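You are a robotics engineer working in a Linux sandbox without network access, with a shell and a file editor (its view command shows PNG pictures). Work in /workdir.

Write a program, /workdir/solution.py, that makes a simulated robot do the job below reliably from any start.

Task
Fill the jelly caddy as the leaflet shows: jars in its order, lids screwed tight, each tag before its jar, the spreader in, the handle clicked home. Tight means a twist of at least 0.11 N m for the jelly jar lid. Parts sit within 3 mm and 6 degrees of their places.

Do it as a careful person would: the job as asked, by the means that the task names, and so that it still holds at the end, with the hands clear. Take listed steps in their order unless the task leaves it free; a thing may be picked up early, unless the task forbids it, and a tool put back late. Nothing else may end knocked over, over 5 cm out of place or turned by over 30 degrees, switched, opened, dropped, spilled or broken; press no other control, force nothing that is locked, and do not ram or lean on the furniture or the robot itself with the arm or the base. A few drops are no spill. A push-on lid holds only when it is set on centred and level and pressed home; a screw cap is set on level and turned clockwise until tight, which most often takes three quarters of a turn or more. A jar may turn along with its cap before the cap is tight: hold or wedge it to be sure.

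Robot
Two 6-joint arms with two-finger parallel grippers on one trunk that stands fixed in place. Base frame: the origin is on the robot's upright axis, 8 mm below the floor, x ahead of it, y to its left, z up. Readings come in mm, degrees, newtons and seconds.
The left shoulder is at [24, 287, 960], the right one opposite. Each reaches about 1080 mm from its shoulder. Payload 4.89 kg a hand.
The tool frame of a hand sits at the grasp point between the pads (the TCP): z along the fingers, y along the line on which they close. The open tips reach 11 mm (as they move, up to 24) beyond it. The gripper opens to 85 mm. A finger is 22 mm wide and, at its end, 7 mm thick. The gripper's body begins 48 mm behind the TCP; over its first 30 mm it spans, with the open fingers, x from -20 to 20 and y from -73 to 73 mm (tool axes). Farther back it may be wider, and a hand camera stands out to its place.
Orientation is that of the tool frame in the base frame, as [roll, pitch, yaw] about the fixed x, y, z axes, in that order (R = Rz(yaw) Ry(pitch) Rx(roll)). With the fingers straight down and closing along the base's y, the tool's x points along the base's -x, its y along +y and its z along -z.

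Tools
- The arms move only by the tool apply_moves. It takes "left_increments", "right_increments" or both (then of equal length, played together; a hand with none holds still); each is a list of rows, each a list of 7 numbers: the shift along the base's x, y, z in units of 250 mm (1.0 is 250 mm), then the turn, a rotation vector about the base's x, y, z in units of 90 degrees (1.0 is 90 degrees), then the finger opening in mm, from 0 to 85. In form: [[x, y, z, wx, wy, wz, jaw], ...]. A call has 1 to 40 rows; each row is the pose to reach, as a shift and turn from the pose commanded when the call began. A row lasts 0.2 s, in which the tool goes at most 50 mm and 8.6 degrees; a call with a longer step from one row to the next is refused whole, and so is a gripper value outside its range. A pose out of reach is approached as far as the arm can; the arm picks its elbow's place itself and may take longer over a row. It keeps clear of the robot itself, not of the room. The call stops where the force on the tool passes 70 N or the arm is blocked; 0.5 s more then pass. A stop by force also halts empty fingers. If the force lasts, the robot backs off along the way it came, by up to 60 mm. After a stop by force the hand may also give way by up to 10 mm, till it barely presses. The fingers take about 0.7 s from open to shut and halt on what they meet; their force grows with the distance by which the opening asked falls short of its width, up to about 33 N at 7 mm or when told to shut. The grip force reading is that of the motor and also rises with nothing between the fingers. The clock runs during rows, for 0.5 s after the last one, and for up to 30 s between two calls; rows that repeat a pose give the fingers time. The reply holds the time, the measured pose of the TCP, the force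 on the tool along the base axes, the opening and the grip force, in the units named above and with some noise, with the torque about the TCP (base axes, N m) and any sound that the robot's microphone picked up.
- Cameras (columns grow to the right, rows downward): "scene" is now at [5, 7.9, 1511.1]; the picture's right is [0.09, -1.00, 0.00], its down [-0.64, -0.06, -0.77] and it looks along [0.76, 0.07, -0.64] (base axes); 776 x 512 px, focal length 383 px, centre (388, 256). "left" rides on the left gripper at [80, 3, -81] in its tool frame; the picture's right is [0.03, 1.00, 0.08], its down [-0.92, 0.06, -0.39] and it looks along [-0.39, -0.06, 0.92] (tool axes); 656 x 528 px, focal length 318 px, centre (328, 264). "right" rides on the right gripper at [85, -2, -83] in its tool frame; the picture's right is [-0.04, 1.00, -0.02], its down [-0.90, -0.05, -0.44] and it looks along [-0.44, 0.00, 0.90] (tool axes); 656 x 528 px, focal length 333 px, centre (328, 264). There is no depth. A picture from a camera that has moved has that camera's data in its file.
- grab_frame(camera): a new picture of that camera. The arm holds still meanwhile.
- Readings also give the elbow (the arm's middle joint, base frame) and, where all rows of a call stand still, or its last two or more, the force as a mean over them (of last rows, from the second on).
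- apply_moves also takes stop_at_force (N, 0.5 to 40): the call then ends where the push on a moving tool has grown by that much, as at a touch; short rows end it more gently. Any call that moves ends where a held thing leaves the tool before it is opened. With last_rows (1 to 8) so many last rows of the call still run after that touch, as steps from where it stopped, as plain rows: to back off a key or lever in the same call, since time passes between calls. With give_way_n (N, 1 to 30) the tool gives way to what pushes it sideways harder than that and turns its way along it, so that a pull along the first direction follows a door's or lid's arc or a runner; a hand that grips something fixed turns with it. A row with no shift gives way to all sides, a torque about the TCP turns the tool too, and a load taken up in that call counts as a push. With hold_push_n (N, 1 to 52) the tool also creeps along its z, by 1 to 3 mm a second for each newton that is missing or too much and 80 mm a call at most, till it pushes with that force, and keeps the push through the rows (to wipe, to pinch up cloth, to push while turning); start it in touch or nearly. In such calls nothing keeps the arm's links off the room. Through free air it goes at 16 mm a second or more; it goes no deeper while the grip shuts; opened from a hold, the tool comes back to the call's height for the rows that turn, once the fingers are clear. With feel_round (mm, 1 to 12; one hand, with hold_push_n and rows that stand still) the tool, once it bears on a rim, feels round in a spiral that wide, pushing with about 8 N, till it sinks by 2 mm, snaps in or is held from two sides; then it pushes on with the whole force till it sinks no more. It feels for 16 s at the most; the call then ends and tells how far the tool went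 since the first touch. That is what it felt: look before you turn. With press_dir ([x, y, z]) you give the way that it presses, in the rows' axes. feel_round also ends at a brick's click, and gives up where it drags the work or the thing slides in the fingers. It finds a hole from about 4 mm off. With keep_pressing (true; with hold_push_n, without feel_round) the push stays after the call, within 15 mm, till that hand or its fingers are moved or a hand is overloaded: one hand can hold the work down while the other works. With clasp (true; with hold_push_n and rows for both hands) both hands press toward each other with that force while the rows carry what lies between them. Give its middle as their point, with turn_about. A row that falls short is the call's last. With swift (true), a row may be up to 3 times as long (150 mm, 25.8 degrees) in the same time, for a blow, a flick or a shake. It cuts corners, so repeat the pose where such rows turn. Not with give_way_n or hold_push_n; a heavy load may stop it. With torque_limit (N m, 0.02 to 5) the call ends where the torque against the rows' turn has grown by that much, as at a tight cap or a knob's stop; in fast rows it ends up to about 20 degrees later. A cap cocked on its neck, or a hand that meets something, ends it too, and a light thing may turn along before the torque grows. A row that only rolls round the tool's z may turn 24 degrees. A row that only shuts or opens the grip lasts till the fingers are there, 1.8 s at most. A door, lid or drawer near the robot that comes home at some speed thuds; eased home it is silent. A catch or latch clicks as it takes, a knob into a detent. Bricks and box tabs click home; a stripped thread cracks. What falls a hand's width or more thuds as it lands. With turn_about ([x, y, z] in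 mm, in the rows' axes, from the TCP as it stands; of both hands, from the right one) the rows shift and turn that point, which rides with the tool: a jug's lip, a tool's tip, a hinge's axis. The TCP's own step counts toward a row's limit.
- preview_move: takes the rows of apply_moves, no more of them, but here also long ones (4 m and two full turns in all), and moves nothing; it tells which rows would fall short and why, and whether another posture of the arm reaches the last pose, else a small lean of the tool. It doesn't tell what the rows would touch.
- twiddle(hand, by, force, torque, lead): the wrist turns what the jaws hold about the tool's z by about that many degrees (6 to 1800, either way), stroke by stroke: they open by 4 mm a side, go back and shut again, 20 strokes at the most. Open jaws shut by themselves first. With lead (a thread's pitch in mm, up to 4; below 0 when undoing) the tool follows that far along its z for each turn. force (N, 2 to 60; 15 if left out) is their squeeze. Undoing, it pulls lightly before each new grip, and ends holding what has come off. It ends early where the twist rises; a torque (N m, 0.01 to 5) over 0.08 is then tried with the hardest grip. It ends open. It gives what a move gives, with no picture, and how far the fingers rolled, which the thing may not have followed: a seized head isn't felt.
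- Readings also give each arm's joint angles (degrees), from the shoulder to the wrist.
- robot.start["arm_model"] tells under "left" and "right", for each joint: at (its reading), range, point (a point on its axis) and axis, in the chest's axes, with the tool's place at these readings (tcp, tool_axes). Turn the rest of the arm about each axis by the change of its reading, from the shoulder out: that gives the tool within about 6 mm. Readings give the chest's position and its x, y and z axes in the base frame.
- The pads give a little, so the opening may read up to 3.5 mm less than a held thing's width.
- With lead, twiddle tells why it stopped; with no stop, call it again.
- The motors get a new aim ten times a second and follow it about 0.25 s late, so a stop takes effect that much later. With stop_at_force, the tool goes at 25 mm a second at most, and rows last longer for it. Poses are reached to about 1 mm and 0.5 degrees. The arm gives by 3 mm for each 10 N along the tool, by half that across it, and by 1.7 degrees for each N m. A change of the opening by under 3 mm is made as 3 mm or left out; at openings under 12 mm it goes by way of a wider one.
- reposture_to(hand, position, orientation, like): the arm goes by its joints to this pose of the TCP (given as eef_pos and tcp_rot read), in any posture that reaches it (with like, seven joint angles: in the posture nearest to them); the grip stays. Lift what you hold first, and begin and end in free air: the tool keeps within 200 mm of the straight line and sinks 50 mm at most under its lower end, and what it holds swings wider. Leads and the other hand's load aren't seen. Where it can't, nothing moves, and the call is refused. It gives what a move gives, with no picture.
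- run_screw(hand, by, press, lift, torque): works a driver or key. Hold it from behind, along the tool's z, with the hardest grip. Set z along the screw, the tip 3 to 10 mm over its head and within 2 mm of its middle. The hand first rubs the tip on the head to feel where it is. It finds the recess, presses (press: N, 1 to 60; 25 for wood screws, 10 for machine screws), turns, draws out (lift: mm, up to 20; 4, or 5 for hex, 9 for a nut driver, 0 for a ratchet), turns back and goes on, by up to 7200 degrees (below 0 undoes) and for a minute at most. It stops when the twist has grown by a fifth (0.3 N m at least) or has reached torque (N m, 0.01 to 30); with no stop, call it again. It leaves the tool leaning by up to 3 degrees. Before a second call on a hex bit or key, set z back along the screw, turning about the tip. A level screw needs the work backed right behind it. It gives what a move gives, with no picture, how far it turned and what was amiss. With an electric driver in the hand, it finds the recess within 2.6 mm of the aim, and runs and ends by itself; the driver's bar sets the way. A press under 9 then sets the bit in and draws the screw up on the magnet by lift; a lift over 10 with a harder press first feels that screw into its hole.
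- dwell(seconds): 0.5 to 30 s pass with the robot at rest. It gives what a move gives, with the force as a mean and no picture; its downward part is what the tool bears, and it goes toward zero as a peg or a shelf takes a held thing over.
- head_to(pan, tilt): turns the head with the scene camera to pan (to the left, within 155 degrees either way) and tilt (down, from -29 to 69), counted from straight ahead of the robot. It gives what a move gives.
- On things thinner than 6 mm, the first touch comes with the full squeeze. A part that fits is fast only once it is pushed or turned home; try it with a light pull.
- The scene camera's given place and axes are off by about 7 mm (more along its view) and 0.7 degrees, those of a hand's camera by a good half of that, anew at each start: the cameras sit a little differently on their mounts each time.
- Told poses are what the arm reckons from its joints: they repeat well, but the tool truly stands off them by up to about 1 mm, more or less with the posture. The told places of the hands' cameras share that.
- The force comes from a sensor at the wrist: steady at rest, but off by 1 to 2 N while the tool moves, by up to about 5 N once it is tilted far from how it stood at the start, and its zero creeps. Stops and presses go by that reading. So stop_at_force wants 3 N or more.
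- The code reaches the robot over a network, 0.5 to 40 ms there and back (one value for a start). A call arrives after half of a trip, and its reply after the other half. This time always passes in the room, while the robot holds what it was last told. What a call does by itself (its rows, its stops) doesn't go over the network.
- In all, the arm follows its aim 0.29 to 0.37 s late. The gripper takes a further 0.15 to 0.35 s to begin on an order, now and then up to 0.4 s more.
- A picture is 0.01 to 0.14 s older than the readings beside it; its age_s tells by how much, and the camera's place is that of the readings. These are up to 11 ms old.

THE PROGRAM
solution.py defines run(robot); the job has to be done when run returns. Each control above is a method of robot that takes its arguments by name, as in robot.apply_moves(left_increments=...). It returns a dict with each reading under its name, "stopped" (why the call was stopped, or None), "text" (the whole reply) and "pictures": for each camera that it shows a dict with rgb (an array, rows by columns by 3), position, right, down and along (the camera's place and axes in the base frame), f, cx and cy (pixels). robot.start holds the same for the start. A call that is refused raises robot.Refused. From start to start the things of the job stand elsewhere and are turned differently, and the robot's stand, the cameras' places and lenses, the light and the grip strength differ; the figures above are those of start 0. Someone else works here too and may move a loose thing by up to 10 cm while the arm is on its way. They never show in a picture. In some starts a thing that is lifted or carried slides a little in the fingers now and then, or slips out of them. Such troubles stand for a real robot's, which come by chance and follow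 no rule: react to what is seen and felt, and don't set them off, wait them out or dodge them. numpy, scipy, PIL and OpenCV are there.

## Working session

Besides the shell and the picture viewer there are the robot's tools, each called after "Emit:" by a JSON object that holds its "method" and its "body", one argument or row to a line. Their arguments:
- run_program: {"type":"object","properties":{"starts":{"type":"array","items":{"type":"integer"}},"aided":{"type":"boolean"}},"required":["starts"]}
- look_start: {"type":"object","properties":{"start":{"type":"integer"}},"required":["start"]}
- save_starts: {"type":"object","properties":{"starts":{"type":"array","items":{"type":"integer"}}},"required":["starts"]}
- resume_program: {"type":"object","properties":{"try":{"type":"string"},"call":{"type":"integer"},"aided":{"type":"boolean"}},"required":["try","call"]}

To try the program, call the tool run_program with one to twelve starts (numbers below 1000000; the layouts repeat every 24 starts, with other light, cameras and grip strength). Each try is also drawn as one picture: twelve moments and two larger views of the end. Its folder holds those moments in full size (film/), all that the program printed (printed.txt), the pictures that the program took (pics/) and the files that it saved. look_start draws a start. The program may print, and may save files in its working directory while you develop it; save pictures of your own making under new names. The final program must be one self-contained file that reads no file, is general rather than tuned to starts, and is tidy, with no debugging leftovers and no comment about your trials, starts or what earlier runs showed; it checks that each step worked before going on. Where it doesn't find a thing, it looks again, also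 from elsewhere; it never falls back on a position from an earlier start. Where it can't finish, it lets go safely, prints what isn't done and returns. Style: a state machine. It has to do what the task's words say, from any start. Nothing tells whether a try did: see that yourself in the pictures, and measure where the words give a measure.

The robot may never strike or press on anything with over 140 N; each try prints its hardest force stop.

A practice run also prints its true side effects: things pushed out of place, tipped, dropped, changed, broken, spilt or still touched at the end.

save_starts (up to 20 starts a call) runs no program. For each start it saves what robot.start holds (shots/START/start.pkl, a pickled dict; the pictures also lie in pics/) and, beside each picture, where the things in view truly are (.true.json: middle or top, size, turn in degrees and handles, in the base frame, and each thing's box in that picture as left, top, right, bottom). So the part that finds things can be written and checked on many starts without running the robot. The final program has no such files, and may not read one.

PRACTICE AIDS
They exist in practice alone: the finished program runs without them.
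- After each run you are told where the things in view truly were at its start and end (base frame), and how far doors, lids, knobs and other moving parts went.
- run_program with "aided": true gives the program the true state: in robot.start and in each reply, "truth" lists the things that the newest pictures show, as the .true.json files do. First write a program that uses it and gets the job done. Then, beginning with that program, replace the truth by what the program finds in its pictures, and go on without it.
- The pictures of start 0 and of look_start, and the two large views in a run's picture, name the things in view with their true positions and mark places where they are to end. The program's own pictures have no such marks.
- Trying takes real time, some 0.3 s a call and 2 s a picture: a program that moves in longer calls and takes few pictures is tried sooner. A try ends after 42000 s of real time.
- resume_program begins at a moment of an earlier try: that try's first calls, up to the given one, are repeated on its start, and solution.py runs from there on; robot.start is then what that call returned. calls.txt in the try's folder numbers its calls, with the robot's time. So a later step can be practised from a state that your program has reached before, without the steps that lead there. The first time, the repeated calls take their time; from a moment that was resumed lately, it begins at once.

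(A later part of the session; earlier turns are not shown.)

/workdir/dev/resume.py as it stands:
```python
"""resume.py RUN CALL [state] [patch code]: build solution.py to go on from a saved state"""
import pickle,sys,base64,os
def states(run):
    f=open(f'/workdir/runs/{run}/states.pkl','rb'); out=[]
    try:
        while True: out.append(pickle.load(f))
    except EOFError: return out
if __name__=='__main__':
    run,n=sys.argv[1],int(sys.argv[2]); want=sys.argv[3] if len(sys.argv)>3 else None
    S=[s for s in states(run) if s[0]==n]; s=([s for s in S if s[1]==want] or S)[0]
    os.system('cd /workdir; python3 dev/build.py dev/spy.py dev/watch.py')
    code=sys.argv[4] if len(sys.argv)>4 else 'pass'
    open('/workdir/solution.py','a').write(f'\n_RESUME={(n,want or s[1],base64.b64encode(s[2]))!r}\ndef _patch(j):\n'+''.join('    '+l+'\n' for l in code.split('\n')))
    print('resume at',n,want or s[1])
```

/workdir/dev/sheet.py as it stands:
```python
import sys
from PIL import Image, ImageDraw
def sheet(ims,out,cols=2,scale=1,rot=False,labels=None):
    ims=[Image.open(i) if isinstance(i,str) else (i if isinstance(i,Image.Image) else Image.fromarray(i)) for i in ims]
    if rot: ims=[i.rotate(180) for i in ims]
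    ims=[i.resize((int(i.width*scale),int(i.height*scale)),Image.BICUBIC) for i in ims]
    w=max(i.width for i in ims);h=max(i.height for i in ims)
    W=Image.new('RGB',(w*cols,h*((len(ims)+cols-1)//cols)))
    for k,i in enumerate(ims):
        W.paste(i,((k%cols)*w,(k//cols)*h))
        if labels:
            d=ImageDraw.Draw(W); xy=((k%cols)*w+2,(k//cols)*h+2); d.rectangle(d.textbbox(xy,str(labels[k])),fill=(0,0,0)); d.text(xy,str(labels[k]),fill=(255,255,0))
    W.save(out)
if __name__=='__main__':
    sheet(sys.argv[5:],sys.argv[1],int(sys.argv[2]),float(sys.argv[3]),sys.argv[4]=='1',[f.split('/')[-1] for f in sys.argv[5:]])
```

```bash
cd /workdir && wc -l src/*.py && cat src/60_planner.py
```

```text
  142 src/10_geometry.py
  253 src/20_parts.py
  180 src/30_vision.py
   48 src/35_calibration.py
  199 src/40_search.py
  250 src/45_bench.py
  161 src/50_arm.py
  353 src/60_planner.py
  481 src/70_job.py
 2067 total


# ---------------------------------------------------------------- planning

RISE, BACK = 28.0, 65.0  # how far a part is lifted straight up, and an empty hand drawn back
LINK_RADIUS = 68.0


@dataclass(eq=False)
class Grasp:
    pose: np.ndarray  # of the tool, in the part's frame
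    width: float
    cost: float
    final: bool = True  # whether the part can be put into its seat with it

    @property
    def opening(self):
        return self.width + 13

    @property
    def release(self):
        return self.width + 8


def pinch(thing, point, yaw, tilt, width, bite, cost=0.0, aside=0.0, roll=0.0, final=True):
    """A grasp whose finger tips reach by bite beyond a point of the part."""
    width *= thing.scale
    pose = (shift(*np.multiply(point, thing.scale)) @ turn(x=roll) @ turn(z=yaw)
            @ turn(y=180 - tilt) @ shift(aside, 0, bite - tip_length(width)))
    return Grasp(pose, width, cost + slant(thing.pose @ pose), final)


def slant(tool):
    """The cost of holding the fingers other than straight down."""
    return ((180 - lean_of(tool)) / 35) ** 2


def upright_grasps(thing):
    tilts = range(-60, 61, 10)
    if thing.kind == "tag":
        point = (0, 0, TAG_TOP - 6)
        return [grasp for yaw, tilt in product((0, 180), tilts)
                for grasp in (pinch(thing, point, yaw, tilt, TAG_THICKNESS, 7),
                              pinch(thing, point, yaw + 90, tilt, TAG_LENGTH, 7, cost=3))]
    if thing.kind == "spreader":
        return [pinch(thing, (0, 0, SPREADER_TOP - 9), yaw, tilt, SPREADER_THICKNESS, 8)
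                for yaw, tilt in product((0, 180), tilts)]
    if thing.kind == "jar":
        return ([pinch(thing, (0, 0, JAR_SHOULDER - 4), yaw, tilt, JAR_FLATS, 7)
                 for yaw, tilt in product(range(30, 360, 60), tilts)]
                + [pinch(thing, (0, 0, JAR_TOP - 8), yaw, tilt, 2 * NECK_RADIUS, 1, 4, final=False)
                   for yaw, tilt in product(range(0, 360, 15), tilts)])
    if thing.kind == "lid":
        return [pinch(thing, (0, 0, 2.8 + abs(tilt) / 15), yaw, tilt, 2 * LID_RADIUS, 0,
                      aside=-6 * np.sign(tilt), final=tilt == 0)
                for yaw, tilt in product(range(0, 360, 20), tilts)]
    return [pinch(thing, (0, 0, BAR_HEIGHT), yaw, tilt, 2 * BAR_RADIUS, 11, roll=roll)
            for yaw, tilt, roll in product((0, 180), tilts[3:-3], tilts)]


# Where a part that lies anyhow can be pinched: the headings and the roll of the closing line,
# the width, the points, and whether the pads' very corners will do.
PINCHES = {
    "tag": [((0, 180), 0, TAG_THICKNESS, list(product((-14, 0, 14), [0], (7, 28))), False),
            ((90, 270), 0, TAG_LENGTH, [(0, 0, z) for z in (8, 19, 26)], True),
            ((0, 180), 90, TAG_TOP, [(x, 0, TAG_TOP / 2) for x in (-12, 0, 12)], True)],
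    "spreader": [((0, 180), 0, SPREADER_THICKNESS, [(0, 0, z) for z in (10, 45, 78)], False),
                 ((90, 270), 0, 9.4, [(0, 0, z) for z in (12, 32)], True),
                 ((90, 270), 0, 22.0, [(0, 0, z) for z in (70, 79)], True)],
    "jar": [(range(30, 360, 60), 0, JAR_FLATS, [(0, 0, z) for z in (12, 34)], False),
            (range(0, 360, 15), 0, 2 * NECK_RADIUS, [(0, 0, JAR_TOP - 4)], False)],
    "lid": [(range(0, 360, 20), 0, 2 * LID_RADIUS, [(0, 0, z) for z in (3, LID_TOP - 3)], True)],
}


def all_round_grasps(thing):
    angles = range(-180, 180, 15)
    if thing.kind == "handle":
        return [pinch(thing, (0, 0, BAR_HEIGHT), yaw, tilt, 2 * BAR_RADIUS, 5, roll=roll)
                for yaw, tilt, roll in product((0, 180), (-20, 0, 20), angles)]
    grasps, skin = [], thing.shape.skin * thing.scale
    for yaws, roll, width, points, corners in PINCHES[thing.kind]:
        holds = [(0, 6, 0)] + corners * [(0, 1.1, 1), (-9.9, 1.1, 2), (9.9, 1.1, 2)]
        for yaw, tilt, point, (aside, bite, cost) in product(yaws, angles, points, holds):
            grasp = pinch(thing, point, yaw, tilt, width, bite, cost, aside, roll)
            if (lean_of(thing.pose @ grasp.pose) > 100
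                    and hand_gap(skin, grasp.pose, grasp.width + 3) > 0):
                clear = lowest(grasp.pose, finger_solids(round(width))) > KINDS[thing.kind].depth + 2
                grasp.final = clear and thing.kind != "lid" and width != 2 * NECK_RADIUS
                grasps.append(grasp)
    return grasps


def grasps_of(thing):
    grasps = upright_grasps(thing) if lean_of(thing.pose) < 15 else all_round_grasps(thing)
    return sorted(grasps, key=lambda grasp: grasp.cost)


def hand_gap(cloud, tool, opening):
    """How near the hand comes to any of some points (30 at most)."""
    local = (cloud - tool[:3, 3]) @ tool[:3, :3]
    gap = 30.0
    for solids, middle, half, slack in ((finger_solids(round(opening)), -35, (45, 100, 90), 0),
                                        (WRIST_SOLIDS, -180, (135, 80, 135), 8)):
        near = local[(np.abs(local - middle * UP) < half).all(axis=1)]
        gap = min(gap, *(solid.distance(near).min(initial=99) - slack for solid in solids))
    return gap


def load_gap(cloud, load):
    near = cdist([load.middle], cloud)[0] < load.shape.radius + 35
    return load.distance(cloud[near]).min(initial=30)


def cheapest_lanes(tolls):
    """The cheapest way through rows of tolls, from the middle lane back to the middle lane."""
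    lanes = np.arange(tolls.shape[1])
    changes, middle = np.abs(lanes - lanes[:, None]), len(lanes) // 2
    lengths = np.where(changes < 5, np.hypot(2, changes), np.inf)
    totals, choices = np.where(lanes == middle, 0, np.inf), []
    for row in tolls[1:]:
        options = totals + lengths * row[:, None]
        totals = options.min(axis=1)
        choices.append(options.argmin(axis=1))
    way = [middle]
    for choice in reversed(choices):
        way.append(choice[way[-1]])
    return way[::-1]


@dataclass
class Move:
    """One pick and place."""

    arm: Arm
    thing: Thing
    grasp: Grasp
    goal: np.ndarray
    cost: float
    seat: Seat = None


class Planner:
    """Finds grasps and ways among the things as they stand now, with one of them set apart."""

    def __init__(self, bench, thing=None):
        self.bench, self.thing = bench, thing
        self.cloud = np.concatenate([other.skin for other in bench.things if other is not thing])

    def gap(self, arm, tool, opening, hold=None):
        """How near the arm, its hand and a held thing come to anything else (30 at most)."""
        spine, table = arm.spine(tool), self.bench.table
        gaps = [hand_gap(self.cloud, tool, opening),
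                max(hand_gap(self.bench.clutter, tool, opening) - 8, 1.6),
                min(cdist(spine, self.cloud).min(), spine[:, 2].min() - table) - LINK_RADIUS,
                5 * (lowest(tool, finger_solids(round(opening))) - table),
                lowest(tool, WRIST_SOLIDS) - table - 8]
        if hold is not None:
            load = self.thing.at(tool @ hold)
            gaps += [load_gap(self.cloud, load), max(load_gap(self.bench.clutter, load), 1.6)]
        return min(gaps)

    def strain(self, arm, pose, grasp, opening):
        """How awkward it is to take or leave the thing at a pose; infinite where it can't be."""
        tool = pose @ grasp.pose
        raised = shift(z=RISE) @ tool
        if not (arm.reaches(tool, 2) and arm.reaches(raised, 2)):
            return np.inf
        stations = [(tool @ shift(z=-back), None) for back in np.linspace(0, BACK, 4)]
        stations += [(arm.drawn_in(shift(z=up) @ raised @ shift(z=-back)), inverse(grasp.pose))
                     for up, back in ((0, 0), (0, BACK), (50, BACK), (100, BACK))]
        gap = np.inf
        for station, hold in stations:
            gap = min(gap, self.gap(arm, station, opening, hold))
            if gap < 1.5:
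                return np.inf
        stretch, roll, _ = arm.posture(raised)
        return 10 / gap + (roll / 150) ** 2 + 15 / (LONGEST_STRETCH + 5 - stretch)

    def takers(self, arms):
        """The grasps by which the thing can be taken where it is."""
        return (grasp for grasp in grasps_of(self.thing) if any(
            np.isfinite(self.strain(arm, self.thing.pose, grasp, grasp.opening)) for arm in arms))

    def best_move(self, arms, start, goals, grasps):
        """The easiest way to bring the thing from one pose to any of some others in one go."""
        best, bound = None, np.inf
        for grasp, arm in product(grasps, arms):
            within = [goal for goal in goals if lean_of(goal @ grasp.pose) > 85
                      and grasp.cost + slant(goal @ grasp.pose) + 1 < bound
                      and arm.reaches(goal @ grasp.pose)]
            taking = grasp.cost + self.strain(arm, start, grasp, grasp.opening) if within else np.inf
            for goal in within if taking < bound else ():
                cost = taking + slant(goal @ grasp.pose) + self.strain(arm, goal, grasp, grasp.release)
                if cost < bound:
                    best, bound = Move(arm, self.thing, grasp, goal, cost), cost
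        return best

    def free_spots(self, arms, rest):
        """Some places for the thing on the bare table, the roomiest and handiest first."""
        bench, thing, places = self.bench, self.thing, []
        ground = prism(bench.ground, -1e4, 1e4)
        obstacles = KDTree(np.r_[self.cloud, bench.clutter][:, :2])
        resting = thing.resting(turn(*rest), bench.table)
        outline = thing.shape.skin[::len(thing.shape.skin) // 60 + 1] * thing.scale
        for yaw in range(0, 360, 45) if any(rest) else range(0, KINDS[thing.kind].symmetry, 30):
            spots = []
            for spot in bench.grid(0, 35):
                pose = shift(*spot) @ turn(z=yaw) @ resting
                points = carry(pose, outline)
                room = obstacles.query(points[:, :2])[0].min()
                if room > 25 and ground.distance(points).max() < 10:
                    spans = cdist([pose[:3, 3]], [arm.base for arm in arms])
                    spots.append((2 * spans.mean() - 6 * min(room, 80), pose))
            spots.sort(key=lambda spot: spot[0])
            places += [(rank, cost, pose) for rank, (cost, pose) in enumerate(spots[::3])]
        return [pose for *_, pose in sorted(places, key=lambda place: place[:2])[:80]]

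    def seat_poses(self, seat):
        """The poses in which the thing can be seated; a lid needs room for the hand to turn."""
        poses = self.thing.alike(self.bench.caddy.frame(*seat.spot))
        if seat.kind == "lid":
            grasp = grasps_of(self.thing.at(poses[0]))[0]
            if min(hand_gap(self.cloud, pose @ grasp.pose, grasp.release) for pose in poses) < 1.5:
                return []
        return poses

    def move_to_seat(self, arms, seat, start=None):
        thing = self.thing if start is None else self.thing.at(start)
        grasps = [grasp for grasp in grasps_of(thing) if grasp.final]
        move = self.best_move(arms, thing.pose, self.seat_poses(seat), grasps)
        if move:
            move.seat = seat
        return move

    def move_to_stopover(self, arms, seat, suits=lambda pose: True):
        """A move to a spot on the table from which the thing's seat is easier to reach."""
        grasps, moves = list(self.takers(arms)), []
        rests = KINDS[seat.kind].rests[:1 if lean_of(self.thing.pose) < 15 else None]
        for rest in rests if grasps else ():
            firsts = (self.best_move(arms, self.thing.pose, self.thing.alike(spot), grasps)
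                      for spot in self.free_spots(arms, rest))
            for first in islice((move for move in firsts if move and suits(move.goal)), 8):
                second = self.move_to_seat(arms, seat, first.goal)
                first.cost += second.cost if second else 60 + lean_of(first.goal) + 20 * first.goal[0, 2]
                moves.append(first)
        return min(moves, key=lambda move: move.cost, default=None)

    def unhindered(self, arms, seat):
        """Whether the hand can get at the thing, and at its seat."""
        goals = self.seat_poses(seat)[:1]
        return any(self.takers(arms)) and any(
            grasp.final and np.isfinite(self.strain(arm, goal, grasp, grasp.release))
            for goal in goals for grasp, arm in product(grasps_of(self.thing.at(goal)), arms))

    def move_aside(self, arms, seat, wanted, its_seat):
        """A move that takes the thing out of a wanted part's way, if it is in the way."""
        def frees(pose):
            home, self.thing.pose = self.thing.pose, pose
            planner = Planner(self.bench, wanted)
            self.thing.pose = home
            return planner.unhindered(arms, its_seat)

        return self.move_to_stopover(arms, seat, frees) if frees(shift(z=-1000)) else None

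    def place_to_leave(self, arm, grasp):
        """A pose on the table at which the thing can be left with the grasp that holds it."""
        goals = (goal for rest in KINDS[self.thing.kind].rests
                 for spot in self.free_spots([arm], rest) for goal in self.thing.alike(spot))
        return next((goal for goal in goals
                     if np.isfinite(self.strain(arm, goal, grasp, grasp.release))), None)

    def through(self, arm, stops, hold=None):
        """The rows that lead through some stops, and the gap at each."""
        rows = [pose for a, b in zip(stops, stops[1:]) if max(apart(a, b)) > 0.1
                for pose in arm.line(a, b, 35 if hold is None else 22)] + stops[-1:]
        return rows, np.array([self.gap(arm, row, max(arm.jaw, arm.opening), hold) for row in rows])

    def route(self, arm, goal, hold=None):
        """Poses that take an arm up, across and down to a goal."""
        back, routes = shift(z=0 if hold is None else -BACK), []
        ends = [arm.drawn_in(tool @ back) for tool in (arm.aim, goal)]
        hang = max(tool[2, 3] - lowest(tool, finger_solids(0) + WRIST_SOLIDS) for tool in ends)
        if hold is not None:
            hang = max(tool[2, 3] - lowest(tool @ hold, self.thing.shape.solids) for tool in ends)
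        base = self.bench.table + hang + (150 if hold is None else 75)
        for inward, extra in product((0, 90), (0, 35, 70, 130)):
            tops = [arm.drawn_in(shift(-inward, 0, max(base + extra - tool[2, 3], 0)) @ tool)
                    for tool in ends]
            rows, gaps = self.through(arm, [arm.aim, ends[0], *tops, ends[1], goal], hold)
            if gaps.min() >= min(20, gaps[0] - 0.5, gaps[-1] - 0.5):
                return rows
            routes.append((np.exp(-gaps / 5).sum(), gaps.min(), rows))
        _, gap, rows = min(routes, key=lambda route: route[0])
        if gap < 0:
            raise Trouble("there is no free way for the hand")
        return rows

    def relief(self, margin):
        """A function that tells how high all things stand at some spots, grown by a margin."""
        cloud = np.r_[self.cloud, self.bench.clutter]
        corner = cloud[:, :2].min(axis=0) - 40
        cells = np.rint((cloud[:, :2] - corner) / 2).astype(int)
        heights = np.zeros(cells.max(axis=0) + 20, np.float32)
        np.maximum.at(heights, tuple(cells.T), cloud[:, 2] + margin)
        disc = cv2.getStructuringElement(cv2.MORPH_ELLIPSE, (margin + 1, margin + 1))
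        heights = cv2.dilate(heights.T, disc)
        return lambda spots: sample(heights, (spots[..., :2] - corner) / 2)

    def low_route(self, arm, goal, hold):
        """Poses that carry the thing round what is in the way and low over the bare table,
        where a fall does least harm; None if there is no such way."""
        line, load = [arm.aim, *arm.line(arm.aim, goal, 16)], self.thing.at(hold)
        asides = np.outer(range(-144, 145, 8), unit(np.cross(UP, (goal - arm.aim)[:3, 3])))
        hand = finger_solids(round(arm.opening)) + WRIST_SOLIDS
        body = np.concatenate([load.skin, *(solid.skin(9) for solid in hand)])
        reliefs = [self.relief(margin) for margin in (4, 8, 12, 14)]
        ground, others = prism(self.bench.ground, -1e4, 1e4), KDTree(self.cloud[:, :2])
        lifts, hazards = [], []
        for k, pose in enumerate(line):
            points, middles = carry(pose, body) + asides[:, None], carry(pose, load.middle) + asides
            height = carry(pose, load.skin)[:, 2].min() - self.bench.table
            relief = reliefs[min(k, len(line) - 1 - k, len(reliefs) - 1)]
            lifts.append(np.maximum((relief(points) - points[..., 2]).max(axis=1), 20 - height))
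            crowding = np.clip(2.5 - others.query(middles[:, :2])[0] / 20, 0, 1)
            overhang = np.clip(ground.distance(middles) / 20, 0, 3)
            beyond = [not arm.reaches(shift(*step) @ pose) for step in asides + np.outer(lifts[k], UP)]
            hazards.append(1 + ((height + lifts[k]) / 50) ** 2 + 2 * (crowding + overhang)
                           + 100 * np.array(beyond))
        lanes = cheapest_lanes(np.array(hazards))
        steps = np.arange(len(line))
        ramps = (np.array(lifts)[steps, lanes] - 10 * np.abs(steps - steps[:, None])).max(axis=1)
        stops = [shift(*step) @ pose for step, pose in zip(asides[lanes] + np.outer(ramps, UP), line)]
        rows, gaps = self.through(arm, [arm.aim, *stops, goal], hold)
        return rows if gaps.min() > 1.5 else None

    def lookout(self, arm, worker, seat):
        """A pose from which the free arm sees the seat, and how the held thing may have slid."""
        thing, point = self.thing, self.bench.caddy.outward(seat.spot)
        busy = np.r_[worker.spine(worker.pose), carry(worker.pose, HAND_SPINE)]
        foot = thing.skin[thing.shape.skin[:, 2] < 25]
        best, best_merit = None, 0.0
        for yaw, tilt, distance in product(range(-15, 106, 15), (25, 45, 60), (250, 320, 400)):
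            tool = arm.watching(point, -arm.sign * yaw, tilt, distance + thing.shape.radius / 2)
            spine = np.r_[arm.spine(tool), carry(tool, HAND_SPINE)]
            if not arm.reaches(tool, 10) or cdist(spine, busy).min() < 2 * LINK_RADIUS + 75:
                continue
            eye = carry(tool, arm.camera[:3, 3])
            hidden = np.any([other.hides(foot, eye) for other in self.bench.things], axis=0)
            merit = (0.1 + abs(unit(point - eye) @ worker.pose[:3, 1])) * (1.4 - hidden.mean())
            if merit / distance > best_merit and self.gap(arm, tool, WIDE_OPEN) > 20:
                best, best_merit = tool, merit / distance
        return best
```

```bash
cd /workdir && cat dev/t15.py && cat dev/tools.py && ps aux | grep python | head
```

```text
from tools import *
import time
for s in map(int,sys.argv[1:]):
    st,R=load(f'008_start{s}'); B=pickle.load(open(f'/workdir/runs/008_start{s}/bench.pkl','rb'))
    J=Job.__new__(Job); J.arms=fake_arms(st); J.bench=B; J.checked=True; J.doubt=None; J.moves=0; J.caddy=B.caddy; order=list(HUES)
    J.seats=[Seat(kind, spot, order[k] if KINDS[kind].count > 1 else "",True) for kind in STEPS for k, spot in enumerate(KINDS[kind].seats)]
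    t0=time.time(); out=[]; im=np.full((270,520,3),255,np.uint8); px=lambda p:np.array([260-p[1]/2.5,(1150-p[0])/2.5])
    for p in Planner(B).cloud: cv2.circle(im,tuple(map(int,px(p))),1,(150,150,150),-1)
    while J.undone() and J.moves<45:
        try: J.choose()
        except Trouble as e:
            seat=J.undone()[0]; t=[t for t in B.things if seat.takes(t) and t not in B.caddy.guests][0]; out.append(f'FAIL({t} {t.middle.round()})')
            t.pose=B.caddy.frame(*seat.spot); B.add(t); continue
        m=J.move; out.append(f"{m.thing.kind[0]}{m.arm.side[0].upper()}{180-lean_of(m.grasp.pose):.0f}{'' if m.seat else '*'}:{m.cost:.0f}")
        a=m.arm; a.aim=shift(z=RISE)@m.thing.pose@m.grasp.pose; a.opening=m.grasp.width; t1=time.time(); H=inverse(m.grasp.pose)
        W=Planner(B,m.thing).low_route(a,shift(z=RISE)@m.goal@m.grasp.pose,H)
        f=[m.thing.at(w@H).skin[:,2].min()-B.table for w in W or []]
        out[-1]=out[-1].split(':')[0]+(f':{len(W)}/{max(f):.0f}' if W else ':NONE')+(f'/{time.time()-t1:.0f}s' if time.time()-t1>2 else '')
        if W: cv2.polylines(im,[np.int32([px(m.thing.at(w@H).middle) for w in W])],False,dict(tag=(255,0,0),jar=(0,150,0),lid=(0,0,255)).get(m.thing.kind,(200,0,200)))
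        m.thing.pose=m.goal; B.add(m.thing)
    print(s,' '.join(out),f'{time.time()-t0:.0f}s')
    Image.fromarray(im).save(f'/workdir/v/s{s}.png')
import pickle,sys,glob
sys.path.insert(0,'/workdir/dev')
from sol import *
import sol
from sheet import sheet
np.set_printoptions(precision=2,suppress=True,linewidth=170)
def tool_of(rd,side):
    T=np.eye(4); T[:3,3]=rd[side+'_eef_pos']; T[:3,:3]=Rotation.from_euler('xyz',rd[side+'_tcp_rot'],degrees=True).as_matrix(); return T
def overlay(view,things,zoom=3,size=None,centre=None,others=(),grow=1):
    im=np.clip(view.rgb,0,255).astype(np.uint8); o=np.zeros(2)
    if size:
        c=np.round(view.project(things[0].middle if centre is None else centre)); size=(size,size) if np.isscalar(size) else size
        o=c-np.array(size)//2; im=cv2.warpAffine(im,np.float32([[1,0,-o[0]],[0,1,-o[1]]]),size)
    im=cv2.resize(im,None,fx=zoom,fy=zoom,interpolation=cv2.INTER_CUBIC)
    for t in things:
        for p in Trace(t,view,2,[x for x in others if x is not t],grow).pixels:
            q=np.round((p-o+.5)*zoom-.5).astype(int)
            if 0<=q[0]<im.shape[1] and 0<=q[1]<im.shape[0]: im[q[1]:q[1]+1+(zoom>2.5),q[0]:q[0]+1+(zoom>2.5)]=(0,255,255)
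    return im[::-1,::-1].copy() if view.hands else im
FLAVOURS=tuple(HUES)
KIND={'jar':'jar','lid':'lid','tag':'tag','caddy':'caddy','spreader':'spreader','handle':'handle','holder':'holder'}
def from_truth(t,s):
    return Thing(KIND[t['name'].split()[-1]],shift(*t['centre'][:2],t['foot_top_z'][0])@turn(z=t['yaw']),s,t['name'].split()[0] if t['name'].split()[0] in FLAVOURS else '')
from PIL import Image
def load(d):
    """records of a run made under Spy, with rgb from its pics folder"""
    d=d if d.startswith('/') else '/workdir/runs/'+d
    f=open(d+'/pics.pkl','rb'); start=pickle.load(f); R=[]
    try:
        while True: R.append(pickle.load(f))
    except EOFError: pass
    files=[p for p in sorted(glob.glob(d+'/pics/*.png'),key=lambda p:int(p.split('/')[-1].split('_')[0]))]
    for r,p in zip(R,files[-len(R):]): 
        assert p.endswith(r['side']+'.png'); r['file']=p
    return start,R
def view_of(r,mounts):
    s=r['side']; p=dict(r['pictures'][s],rgb=np.array(Image.open(r['file']).convert('RGB')))
    v=View(p,mounts[s]) if s=='scene' else View(p,mounts[s],[(tool_of(r["read"],s),finger_solids(round(r["read"][s+"_gripper_width"])))])
    v.rec=r; return v
def truths(R):
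    out={}
    for r in R:
        for t in r['truth'] or []: out[(t['name'],tuple(np.round(np.array(t['centre'])/3)))]=t
    return list(out.values())
S8=(24,1,2,3,28,5,6,7,8,9,10,11)
def calibrated(s,tags=('survey','cal')):
    st,R=load(f'008_start{s}'); M,pose,sc=pickle.load(open(f'/workdir/runs/008_start{s}/cal.pkl','rb'))
    return [view_of(r,M) for r in R if r['tag'] in tags],Thing('caddy',pose,sc),view_of(R[0],M),truths(R)
def fake_arms(st):
    class R: pass
    R.start=dict(st); R.start['pictures']={k:dict(p,rgb=np.zeros((8,8,3))) for k,p in st['pictures'].items()}
    return [Arm(R,'right'),Arm(R,'left')]
def bench_at(run,n):
    d=pickle.load(open(f'/workdir/runs/{run}/bench{n}.pkl','rb')); T=[Thing(*t) for t in d['things']]
    B=Bench([t for t in T if t.kind=='caddy'][0],[t for t in T if t.kind=='leaflet'][0]); B.table=d['table']; B.clutter=d['clutter']; B.ground=d['ground']
    for t in sorted(T,key=lambda t:t.kind!='holder'):
        if t.kind not in('caddy','leaflet'): B.add(t)
    st,R=load(run); M=dict(d['mounts'],scene=np.eye(4))
    return B,[view_of(r,M) for r in [r for r in R if r['n']<=n and r['tag']=='survey'][-12:]],st,R,M
def spy_fit(kind,least=.3):
    f0=sol.fit; t0=sol.tint_of
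    def f1(t,*a,**k):
        r=f0(t,*a,**k)
        if t.kind==kind and r>least: print('  ',t.kind,t.middle.round(),round(lean_of(t.pose)),round(r,2))
        return r
    def t1(t,*a):
        r=t0(t,*a)
        if t.kind==kind: print('    tint',t.middle.round(),hue_of(r).round(),np.linalg.norm(r).round(2))
        return r
    sol.fit=f1; sol.tint_of=t1
import zlib
from resume import states
def job_at(run,n,name=None):
    """the job as saved at (or first after) call n, and a function for its views"""
    s=[s for s in states(run) if s[0]>=n and name in(None,s[1])][0]; J=pickle.loads(zlib.decompress(s[2])); J.n=s[0]
    st,R=load(run); M=dict({a.side:a.mount for a in J.arms},scene=np.eye(4))
    return J,lambda lo,hi,tags=None:[view_of(r,M) for r in R if lo<=r['n']<=hi and (not tags or r['tag'] in tags)]
agent     5522  0.0  0.0   4320  2636 ?        S    01:17   0:00 grep python
```

```bash
cd /workdir && cat src/70_job.py
```

```text
# ---------------------------------------------------------------- the job

STEPS = ("tag", "jar", "lid", "spreader", "handle")
BINDING_TORQUE, TIGHT_TORQUE = 0.06, 0.165
LEAST_TURN, MOST_TURN, TIGHTENING_TURN = 150, 1200, 60
MOST_MOVES, MOST_TROUBLES = 50, 16
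# Sideways offsets with which a part is offered to its seat, one after the other.
OFFERS = np.r_[[(0, 0), (0, 0)], polygon(0.9, 6), polygon(1.8, 10)]
# Where a hand looks over the table from: x, distance to its own side, tilt and wrist angle.
SURVEY_STATIONS = ((520, 130, -5, 0), (740, 130, -10, 0), (800, 130, 20, 0), (930, 40, 25, 150),
                   (930, 380, 25, 150), (820, 450, 20, 0), (740, 450, -10, 0), (520, 450, -5, 0))


def thread(tool, angle, step=8.0):
    """Tool poses that follow a lid's thread through an angle."""
    angles = np.linspace(0, angle, int(np.ceil(abs(angle) / step)) + 1)[1:]
    return [tool @ shift(z=THREAD_PITCH * part / 360) @ turn(z=part) for part in angles]


def close_looks(arm, point):
    """Poses from which an arm's camera sees a point from near by and from all sides."""
    over = arm.drawn_in(arm.pointing(point + (0, 50 * arm.sign, 175)), 5)
    return [arm.rolled(over, 0), arm.rolled(over, -125), arm.rolled(over, 125),
            arm.pointing(point + (-40, 170 * arm.sign, 180), -75 * arm.sign, 28),
            arm.pointing(point + (-130, 0, 170), 0, 30),
            arm.pointing(point + (-60, 60 * arm.sign, 175), 0, -20)]


class State(Enum):
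    FIND_CADDY = auto()
    CALIBRATE = auto()
    READ_LEAFLET = auto()
    SURVEY = auto()
    CHOOSE = auto()
    OVERLOOK = auto()
    APPROACH = auto()
    GRASP = auto()
    CARRY = auto()
    SET_DOWN = auto()
    ALIGN = auto()
    INSERT = auto()
    SCREW = auto()
    TIGHTEN = auto()
    LET_GO = auto()
    PRESS = auto()
    RECOVER = auto()
    FINISH = auto()


class Job:
    """The state machine. Each state has a method of its name that returns the next state."""

    def __init__(self, robot):
        self.robot = robot
        self.arms = [Arm(robot, "right"), Arm(robot, "left")]
        self.caddy, self.leaflet = Thing("caddy", np.eye(4)), Thing("leaflet", np.eye(4))
        self.bench = None
        self.seats = []
        self.seat = None  # the seat that is being filled
        self.move = None  # the pick and place that is under way
        self.hold = None  # the held part's pose in the tool frame
        self.doubt = None  # a spot that needs a close look before the work goes on
        self.checked = False  # whether nothing was touched since the last survey
        self.idle_twist = 0.0  # what the wrist reads when it twists nothing
        self.moves = self.offers = self.troubles = 0

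    def run(self, state):
        while state:
            try:
                state = getattr(self, state.name.lower())()
            except (Trouble, self.robot.Refused) as trouble:
                print(f"{state.name}: {trouble}")
                self.troubles += 1
                state = {State.FINISH: None, State.RECOVER: State.FINISH}.get(state, State.RECOVER)

    # ------------------------------------------------------------ moving about

    def other(self, arm):
        return self.arms[arm is self.arms[0]]

    def go(self, arm, goal):
        goal = arm.drawn_in(goal, 1)
        arm.follow(Planner(self.bench).route(arm, goal) if self.bench
                   else arm.line(arm.aim, goal, 35))

    def park(self, arm):
        rest = arm.pointing((430, 700 * arm.sign, 1080))
        if apart(arm.pose, rest)[0] > 10:
            self.go(arm, rest)
        arm.jaw = WIDE_OPEN

    def travel(self, arm, goal):
        """Take an arm to a goal, with the other one out of its way."""
        self.park(self.other(arm))
        self.go(arm, goal)

    def look_from(self, arm, pose):
        self.travel(arm, pose)
        return arm.look()

    def elsewhere(self):
        """A shift that makes the looks after each trouble new ones."""
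        dice = np.random.default_rng(self.troubles)
        return dice.uniform((-50, -50, 0), (20, 50, 30)) * (self.troubles > 0)

    # ------------------------------------------------------------ getting to know the table

    def find_caddy(self):
        self.bench = None
        for arm in self.arms:
            self.park(arm)
            arm.mount[:] = np.eye(4)
        self.robot.head_to(pan=float(self.elsewhere()[1] / 3), tilt=40.0)
        views = [View(self.robot.grab_frame(camera="scene")["pictures"]["scene"], np.eye(4))]
        height = ROUGH_TABLE_HEIGHT + self.elsewhere()[1] / 2
        self.caddy = Thing("caddy", shift(z=height))
        poses = candidates(self.caddy, views, WORK_AREA, height + CADDY_TOP, 4, [])
        if best_of(self.caddy, poses, views, [(15, 15, 15, 0, 0, 3)]) < GOOD_FIT:
            raise Trouble("the caddy is not to be seen")
        poses = [shift(x, y, height) @ turn(z=-90)
                 for x, y in product(range(900, 1201, 100), range(-500, 501, 100))]
        scopes = [(80, 80, 0, 0, 0, 25), (20, 20, 15, 0, 0, 6)]
        if best_of(self.leaflet, poses, views, scopes) < GOOD_FIT:
            raise Trouble("the leaflet is not to be seen")
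        return State.CALIBRATE

    def calibrate(self):
        caddy = self.caddy
        top = np.r_[caddy.middle[:2], ROUGH_TABLE_HEIGHT + CADDY_TOP] + self.elsewhere() / 2
        views = [self.look_from(arm, pose) for arm in self.arms for pose in close_looks(arm, top)]
        for seen in (views[:1], views[::3]):
            for _ in range(2):
                look_alikes = [shift(*caddy.outward((PITCH * k, 0, 0))) @ turn(z=yaw)
                               for k in (-1, 0, 1) for yaw in yaw_of(caddy.pose) + np.r_[0, 180]]
                best_of(caddy, look_alikes, seen, [(30, 30, 35, 0, 0, 4), (8, 8, 12, 0.7, 0.7, 1)])
            agreement = min(Calibration(caddy, [arm.mount for arm in self.arms]).run(views))
        if agreement < GOOD_FIT:
            raise Trouble("the views of the caddy do not agree")
        self.bench = Bench(caddy, self.leaflet)
        return State.READ_LEAFLET

    def read_leaflet(self):
        leaflet, readings = self.leaflet, []
        leaflet.pose[2, 3] = self.bench.table
        for arm, distance in zip(self.arms, (380, 300)):
            point = leaflet.outward(carry(LEAFLET_FACE, (0, 170, 0))) + self.elsewhere() / 2
            view = self.look_from(arm, arm.watching(point, yaw_of(leaflet.pose) + 90, 45, distance))
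            scopes = [(50, 35, 0, 0, 0, 6), (10, 10, 0, 0, 0, 2)]
            if best_of(leaflet, [leaflet.pose], [view], scopes) > GOOD_FIT:
                readings += [read_row(leaflet, view, row) for row in (DRAWN_TAGS, DRAWN_JARS)]
        order = max(filter(None, readings), key=readings.count, default=None)
        if not order or readings.count(order) < 2:
            raise Trouble("the leaflet could not be read")
        print("The leaflet shows:", ", ".join(order))
        self.seats = [Seat(kind, spot, order[k] if KINDS[kind].count > 1 else "",
                           fastened=kind not in ("lid", "handle"))
                      for kind in STEPS for k, spot in enumerate(KINDS[kind].seats)]
        return State.SURVEY

    def survey(self):
        bench, planner, views = self.bench, Planner(self.bench), []
        for arm in sorted(self.arms, key=lambda arm: -arm.pose[0, 3]):
            if arm.jaw < WIDE_OPEN:
                self.park(arm)
            poses = [arm.pointing((x, y * arm.sign, bench.table + 270), 0, tilt)
                     for x, y, tilt, _ in SURVEY_STATIONS]
            poses = [arm.rolled(pose, roll * arm.sign) if roll else pose
                     for pose, (*_, roll) in zip(poses, SURVEY_STATIONS)]
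            if self.doubt is not None:
                poses += close_looks(arm, np.r_[self.doubt[:2], bench.table + 30])
            for pose in poses:
                pose = arm.drawn_in(shift(*self.elsewhere()) @ pose, 5)
                if arm.reaches(pose) and planner.gap(arm, pose, WIDE_OPEN) > 20:
                    with suppress(Trouble, self.robot.Refused):
                        views.append(self.look_from(arm, pose))
        if len(views) < len(SURVEY_STATIONS):
            raise Trouble("the arms could not look over the table")
        bench.take_stock(views)
        if bench.missing():
            raise Trouble("not all found: " + ", ".join(bench.missing()))
        self.doubt, self.checked = None, True
        return State.CHOOSE

    # ------------------------------------------------------------ choosing what to do

    def undone(self):
        return [seat for seat in self.seats if not (seat.fastened and self.bench.occupant(seat))]

    def choose(self):
        undone = self.undone()
        if not undone and not self.checked:
            self.doubt = self.caddy.middle
        if self.doubt is not None:
            return State.SURVEY
        if not undone or self.moves == MOST_MOVES:
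            return State.FINISH
        self.checked, self.moves, self.offers = False, self.moves + 1, 0
        if undone[0].kind == "handle" and self.bench.occupant(undone[0]):
            self.seat = undone[0]
            return State.PRESS
        for self.seat, self.move in self.ways_on(undone):
            if self.move:
                return State.OVERLOOK
        raise Trouble(f"no grasp brings {undone[0]} to its seat")

    def ways_on(self, undone):
        """Seats and moves that would bring the current step on, the most direct first."""
        bench, arms = self.bench, self.arms
        seated = [bench.occupant(seat) for seat in self.seats]
        pairs = [(seat, thing) for seat, thing in product(undone, bench.things)
                 if thing is bench.occupant(seat)
                 or (seat.takes(thing) and thing not in seated and not bench.occupant(seat))]
        pairs.sort(key=lambda pair: apart(bench.caddy.frame(*pair[0].spot), pair[1].pose)[0])
        due = [(seat, thing) for seat, thing in pairs if seat.kind == undone[0].kind]
        direct = [Planner(bench, thing).move_to_seat(arms, seat) for seat, thing in due]
        for move in sorted(filter(None, direct), key=lambda move: move.cost):
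            yield move.seat, move
        for seat, thing in due:
            if Planner(bench, thing).unhindered(arms, seat):
                yield seat, Planner(bench, thing).move_to_stopover(arms, seat)
        for seat, thing in due:
            for part, its_seat in {part: seat for seat, part in pairs if part is not thing}.items():
                yield its_seat, Planner(bench, part).move_aside(arms, its_seat, thing, seat)

    # ------------------------------------------------------------ picking and placing

    def overlook(self):
        """See that all still stands as known between the part and its goal."""
        move = self.move
        between = (move.thing.pose + move.goal)[:3, 3] / 2
        self.bench.check(self.look_from(move.arm, move.arm.watching(between, 0, 10, 380)))
        return State.APPROACH

    def approach(self):
        arm, thing, grasp = self.move.arm, self.move.thing, self.move.grasp
        arm.jaw = grasp.opening
        view = self.look_from(arm, thing.pose @ grasp.pose @ shift(z=-BACK))
        scope = {"lid": (5, 5, 0, 0, 0, 0), "handle": (3, 3, 0, 0, 0, 0.5)}
        if not self.bench.track(thing, [view], scope.get(thing.kind, (4, 4, 0, 0, 0, 3))):
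            raise Trouble(f"{thing} is no longer where it was")
        self.bench.check(view)
        return State.GRASP

    def grasp(self):
        arm, thing, grasp, seat = self.move.arm, self.move.thing, self.move.grasp, self.seat
        goal = thing.pose @ grasp.pose
        if not arm.move(goal @ shift(z=-5), 4, stop_at_force=7):
            arm.steer(goal, 1.5, stop_at_force=7)
        if apart(arm.pose, goal)[0] > 2.5:
            raise Trouble(f"the hand met something on its way to {thing}")
        arm.grip(0)
        if not self.grips():
            raise Trouble(f"the fingers missed {thing}")
        if seat.turned and thing is self.bench.occupant(seat):
            return State.SCREW
        self.hold = inverse(arm.pose) @ thing.pose
        self.hold[1, 3] = inverse(grasp.pose)[1, 3]
        self.bench.remove(thing)
        for listener in self.arms:
            listener.heard.clear()
        return State.CARRY

    def grips(self):
        return self.move.arm.jaw == 0 and abs(self.move.arm.opening - self.move.grasp.width) < 3.7

    def check_grip(self):
        if not self.grips():
            raise Trouble(f"{self.move.thing} slipped out of the fingers")

    def carry(self):
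        arm, thing = self.move.arm, self.move.thing
        self.park(self.other(arm))
        if arm.move(shift(z=RISE) @ arm.aim, 5, stop_at_force=15):
            raise Trouble(f"{thing} could not be lifted: {arm.reply['stopped']}")
        self.check_grip()
        planner = Planner(self.bench, thing)
        hover = arm.drawn_in(shift(z=RISE) @ self.move.goal @ inverse(self.hold))
        arm.follow(planner.low_route(arm, hover, self.hold) or planner.route(arm, hover, self.hold))
        self.check_grip()
        return State.ALIGN if self.move.seat else State.SET_DOWN

    def measure_hold(self, views):
        """See how the part sits in the fingers, as it may have slid in them."""
        arm, thing = self.move.arm, self.move.thing
        self.check_grip()
        pads = arm.pose @ shift(z=tip_length(arm.opening) - 8)
        spin = 6 if thing.kind == "handle" else 0.7
        for scope in ((5, 1, 5, spin, 6, 0.7), (14, 1, 14, 3 * spin, 30, 2)):
            thing.pose = arm.pose @ self.hold
            support = fit(thing, views, scope, self.bench.things, pads)
            if support > 0.6:
                break
        if support < POOR_FIT:
            raise Trouble(f"{thing} does not sit in the fingers as it should")
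        self.hold = inverse(arm.pose) @ thing.pose

    def placing(self):
        """The tool pose that brings the held part to its goal; a round one keeps its heading."""
        goal, thing = self.move.goal, self.move.thing
        if thing.kind == "lid":
            goal = goal @ turn(z=yaw_of(inverse(goal) @ thing.pose))
        return goal @ inverse(self.hold)

    def set_down(self):
        arm = self.move.arm
        self.measure_hold([arm.look()])
        goal = self.placing()
        if not arm.steer(shift(z=4) @ goal, 4, stop_at_force=5):
            arm.steer(shift(z=-5) @ goal, 0.6, stop_at_force=3)
        return State.LET_GO

    def align(self):
        arm, thing, caddy, bench = self.move.arm, self.move.thing, self.caddy, self.bench
        in_caddy, view = inverse(caddy.pose) @ self.move.goal, arm.look()
        thing.pose = arm.pose @ self.hold
        seen = self.see_caddy(view, (8, 8, 1, 0, 0, 3))
        if seen is None:
            raise Trouble("the caddy is no longer where it was")
        caddy.move_to(seen)
        self.move.goal = seen @ in_caddy
        self.measure_hold([view, *self.side_views()])
        caddy.move_to(shift(z=bench.table - seen[2, 3]) @ seen)
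        return State.INSERT

    def see_caddy(self, view, scope):
        """The caddy's pose as one view shows it behind the held part, if it does."""
        caddy, before = self.caddy, self.caddy.pose
        support = fit(caddy, [view], scope, [*self.bench.things, self.move.thing], grow=2)
        seen = caddy.pose if support > GOOD_FIT else None
        caddy.move_to(before)
        return seen

    def side_views(self):
        """The free hand's view of the held part, set right by the caddy, if it can get one."""
        worker, witness = self.move.arm, self.other(self.move.arm)
        lookout = Planner(self.bench, self.move.thing).lookout(witness, worker, self.seat)
        if lookout is None:
            return []
        with suppress(Trouble, self.robot.Refused):
            self.go(witness, lookout)
        view = witness.look(worker)
        self.park(witness)
        seen = self.see_caddy(view, (3, 3, 2, 0, 0, 0.5))
        if seen is None:
            return []
        view.told = self.caddy.pose @ inverse(seen) @ view.told
        return [view]

    def insert(self):
        arm, thing, depth = self.move.arm, self.move.thing, KINDS[self.seat.kind].depth
        goal = shift(*OFFERS[self.offers]) @ self.placing()
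        creep, touch = (0.6, 3.5) if thing.kind == "lid" else (1, 5)
        for height, step, force in ((depth + 8, 4, 5), (depth + 5, 2, 5), (depth + 2.5, 2, 5),
                                    (-4, creep, touch)):
            if arm.steer(shift(z=height) @ goal, step, stop_at_force=force):
                break
        self.check_grip()
        if arm.pose[2, 3] - goal[2, 3] < 2.2:
            self.seat.turned = 0.0
            self.seat.fastened = thing.kind not in ("lid", "handle")
            return State.SCREW if thing.kind == "lid" else State.LET_GO
        self.offers += 1
        arm.move(shift(z=goal[2, 3] + depth + 11 - arm.aim[2, 3]) @ arm.aim, 4)
        if self.offers == len(OFFERS):
            raise Trouble(f"{thing} does not go into its seat")
        return State.ALIGN

    def release(self):
        """Open the fingers, with the part at its goal."""
        move = self.move
        sunk = THREAD_PITCH * min(self.seat.turned / 360, 1) if move.seat else 0
        move.thing.pose, self.hold = move.goal @ shift(z=-sunk), None
        self.bench.add(move.thing)
        move.arm.grip(move.grasp.release)

    def let_go(self):
        arm, thing = self.move.arm, self.move.thing
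        self.release()
        arm.move(arm.aim @ shift(z=-BACK))
        if not self.bench.confirm(thing, [arm.look()]):
            raise Trouble(f"{thing} did not stay where it was put")
        self.move = None
        return State.CHOOSE

    # ------------------------------------------------------------ fastening

    def screw(self):
        """Take a new, upright grip on the lid and turn it by a stroke, or until it binds."""
        arm, lid = self.move.arm, self.move.thing
        self.release()
        arm.steer(arm.rolled(lid.pose @ self.move.grasp.pose, 1 - ROLL_LIMIT))
        roll, self.idle_twist = arm.roll, arm.torque[2]
        arm.grip(0)
        self.check_grip()
        binds = arm.play(thread(arm.aim, ROLL_LIMIT - TIGHTENING_TURN - roll),
                         hold_push_n=5, torque_limit=BINDING_TORQUE)
        self.seat.turned += arm.roll - roll
        if self.seat.turned > MOST_TURN:
            self.seat.turned = 0.0
            raise Trouble(f"{self.seat} does not take the thread")
        return State.TIGHTEN if binds else State.SCREW

    def tighten(self):
        """Turn on in small steps, reading the twist at rest after each."""
        arm, seat, twists = self.move.arm, self.seat, [0.0]
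        for pose in thread(arm.aim, TIGHTENING_TURN, step=2.5):
            arm.play([pose, pose])
            seat.turned += 2.5
            twists.append(arm.torque[2] - self.idle_twist)
            if np.mean(twists[-2:]) > TIGHT_TORQUE:
                break
        else:
            return State.SCREW
        if seat.turned < LEAST_TURN:
            arm.play(thread(arm.aim, -seat.turned))
            seat.turned = 0.0
            raise Trouble(f"{seat} was cocked")
        seat.fastened = True
        return State.LET_GO

    def press(self):
        """Push the handle down with shut fingers until it is heard to snap in."""
        bar = self.bench.occupant(self.seat).outward((0, 0, BAR_HEIGHT))
        yaw, reach = yaw_of(self.caddy.pose) + 90, BAR_RADIUS + tip_length(0)
        options = [(arm, shift(z=20) @ arm.pointing(bar, yaw, tilt) @ shift(z=-reach))
                   for tilt, arm in product((0, 10, 20, 30), self.arms)]
        options = [(arm, over) for arm, over in options if arm.reaches(over, 2)]
        if not options:
            raise Trouble("the handle is out of reach")
        arm, over = options[0]
        arm.grip(0)
        self.travel(arm, over)
        if arm.move(shift(z=-28) @ over, 2, stop_at_force=6):
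            for force in (25, 35, 50):
                arm.play([arm.aim] * 12, hold_push_n=force, press_dir=[0, 0, -1])
                self.seat.fastened = any(listener.heard for listener in self.arms)
                if self.seat.fastened:
                    break
        arm.move(shift(z=40) @ arm.pose)
        if not self.seat.fastened:
            raise Trouble("the handle did not click home")
        return State.CHOOSE

    # ------------------------------------------------------------ troubles and the end

    def recover(self):
        """Put down what is still held and draw the hand back, then look again."""
        move = self.move
        if move:
            arm, first_trouble = move.arm, self.doubt is None
            self.doubt = arm.pose[:3, 3]
            arm.play([arm.aim] * 5)
            if self.hold is not None and arm.opening > 1.5:
                move.grasp = replace(move.grasp, pose=inverse(self.hold))
                move.goal = Planner(self.bench, move.thing).place_to_leave(arm, move.grasp)
                move.seat = None
                if first_trouble and self.grips() and move.goal is not None:
                    return State.CARRY
                arm.move(shift(z=self.bench.table - arm.aim[2, 3]) @ arm.aim, 2, stop_at_force=4)
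            self.move = self.hold = None
            arm.grip(min(WIDE_OPEN, max(arm.jaw, arm.opening + 8 * (arm.jaw == 0))))
            arm.move(arm.aim @ shift(z=-BACK))
        if self.troubles > MOST_TROUBLES:
            return State.FINISH
        return State.SURVEY if self.seats else State.FIND_CADDY

    def finish(self):
        if not self.seats:
            print("Not done: no part is in the caddy.")
        elif self.undone():
            print("Not done:", ", ".join(map(str, self.undone())))
        else:
            print("The caddy is filled.")
        for arm in self.arms:
            self.park(arm)


def run(robot):
    Job(robot).run(State.FIND_CADDY)
```

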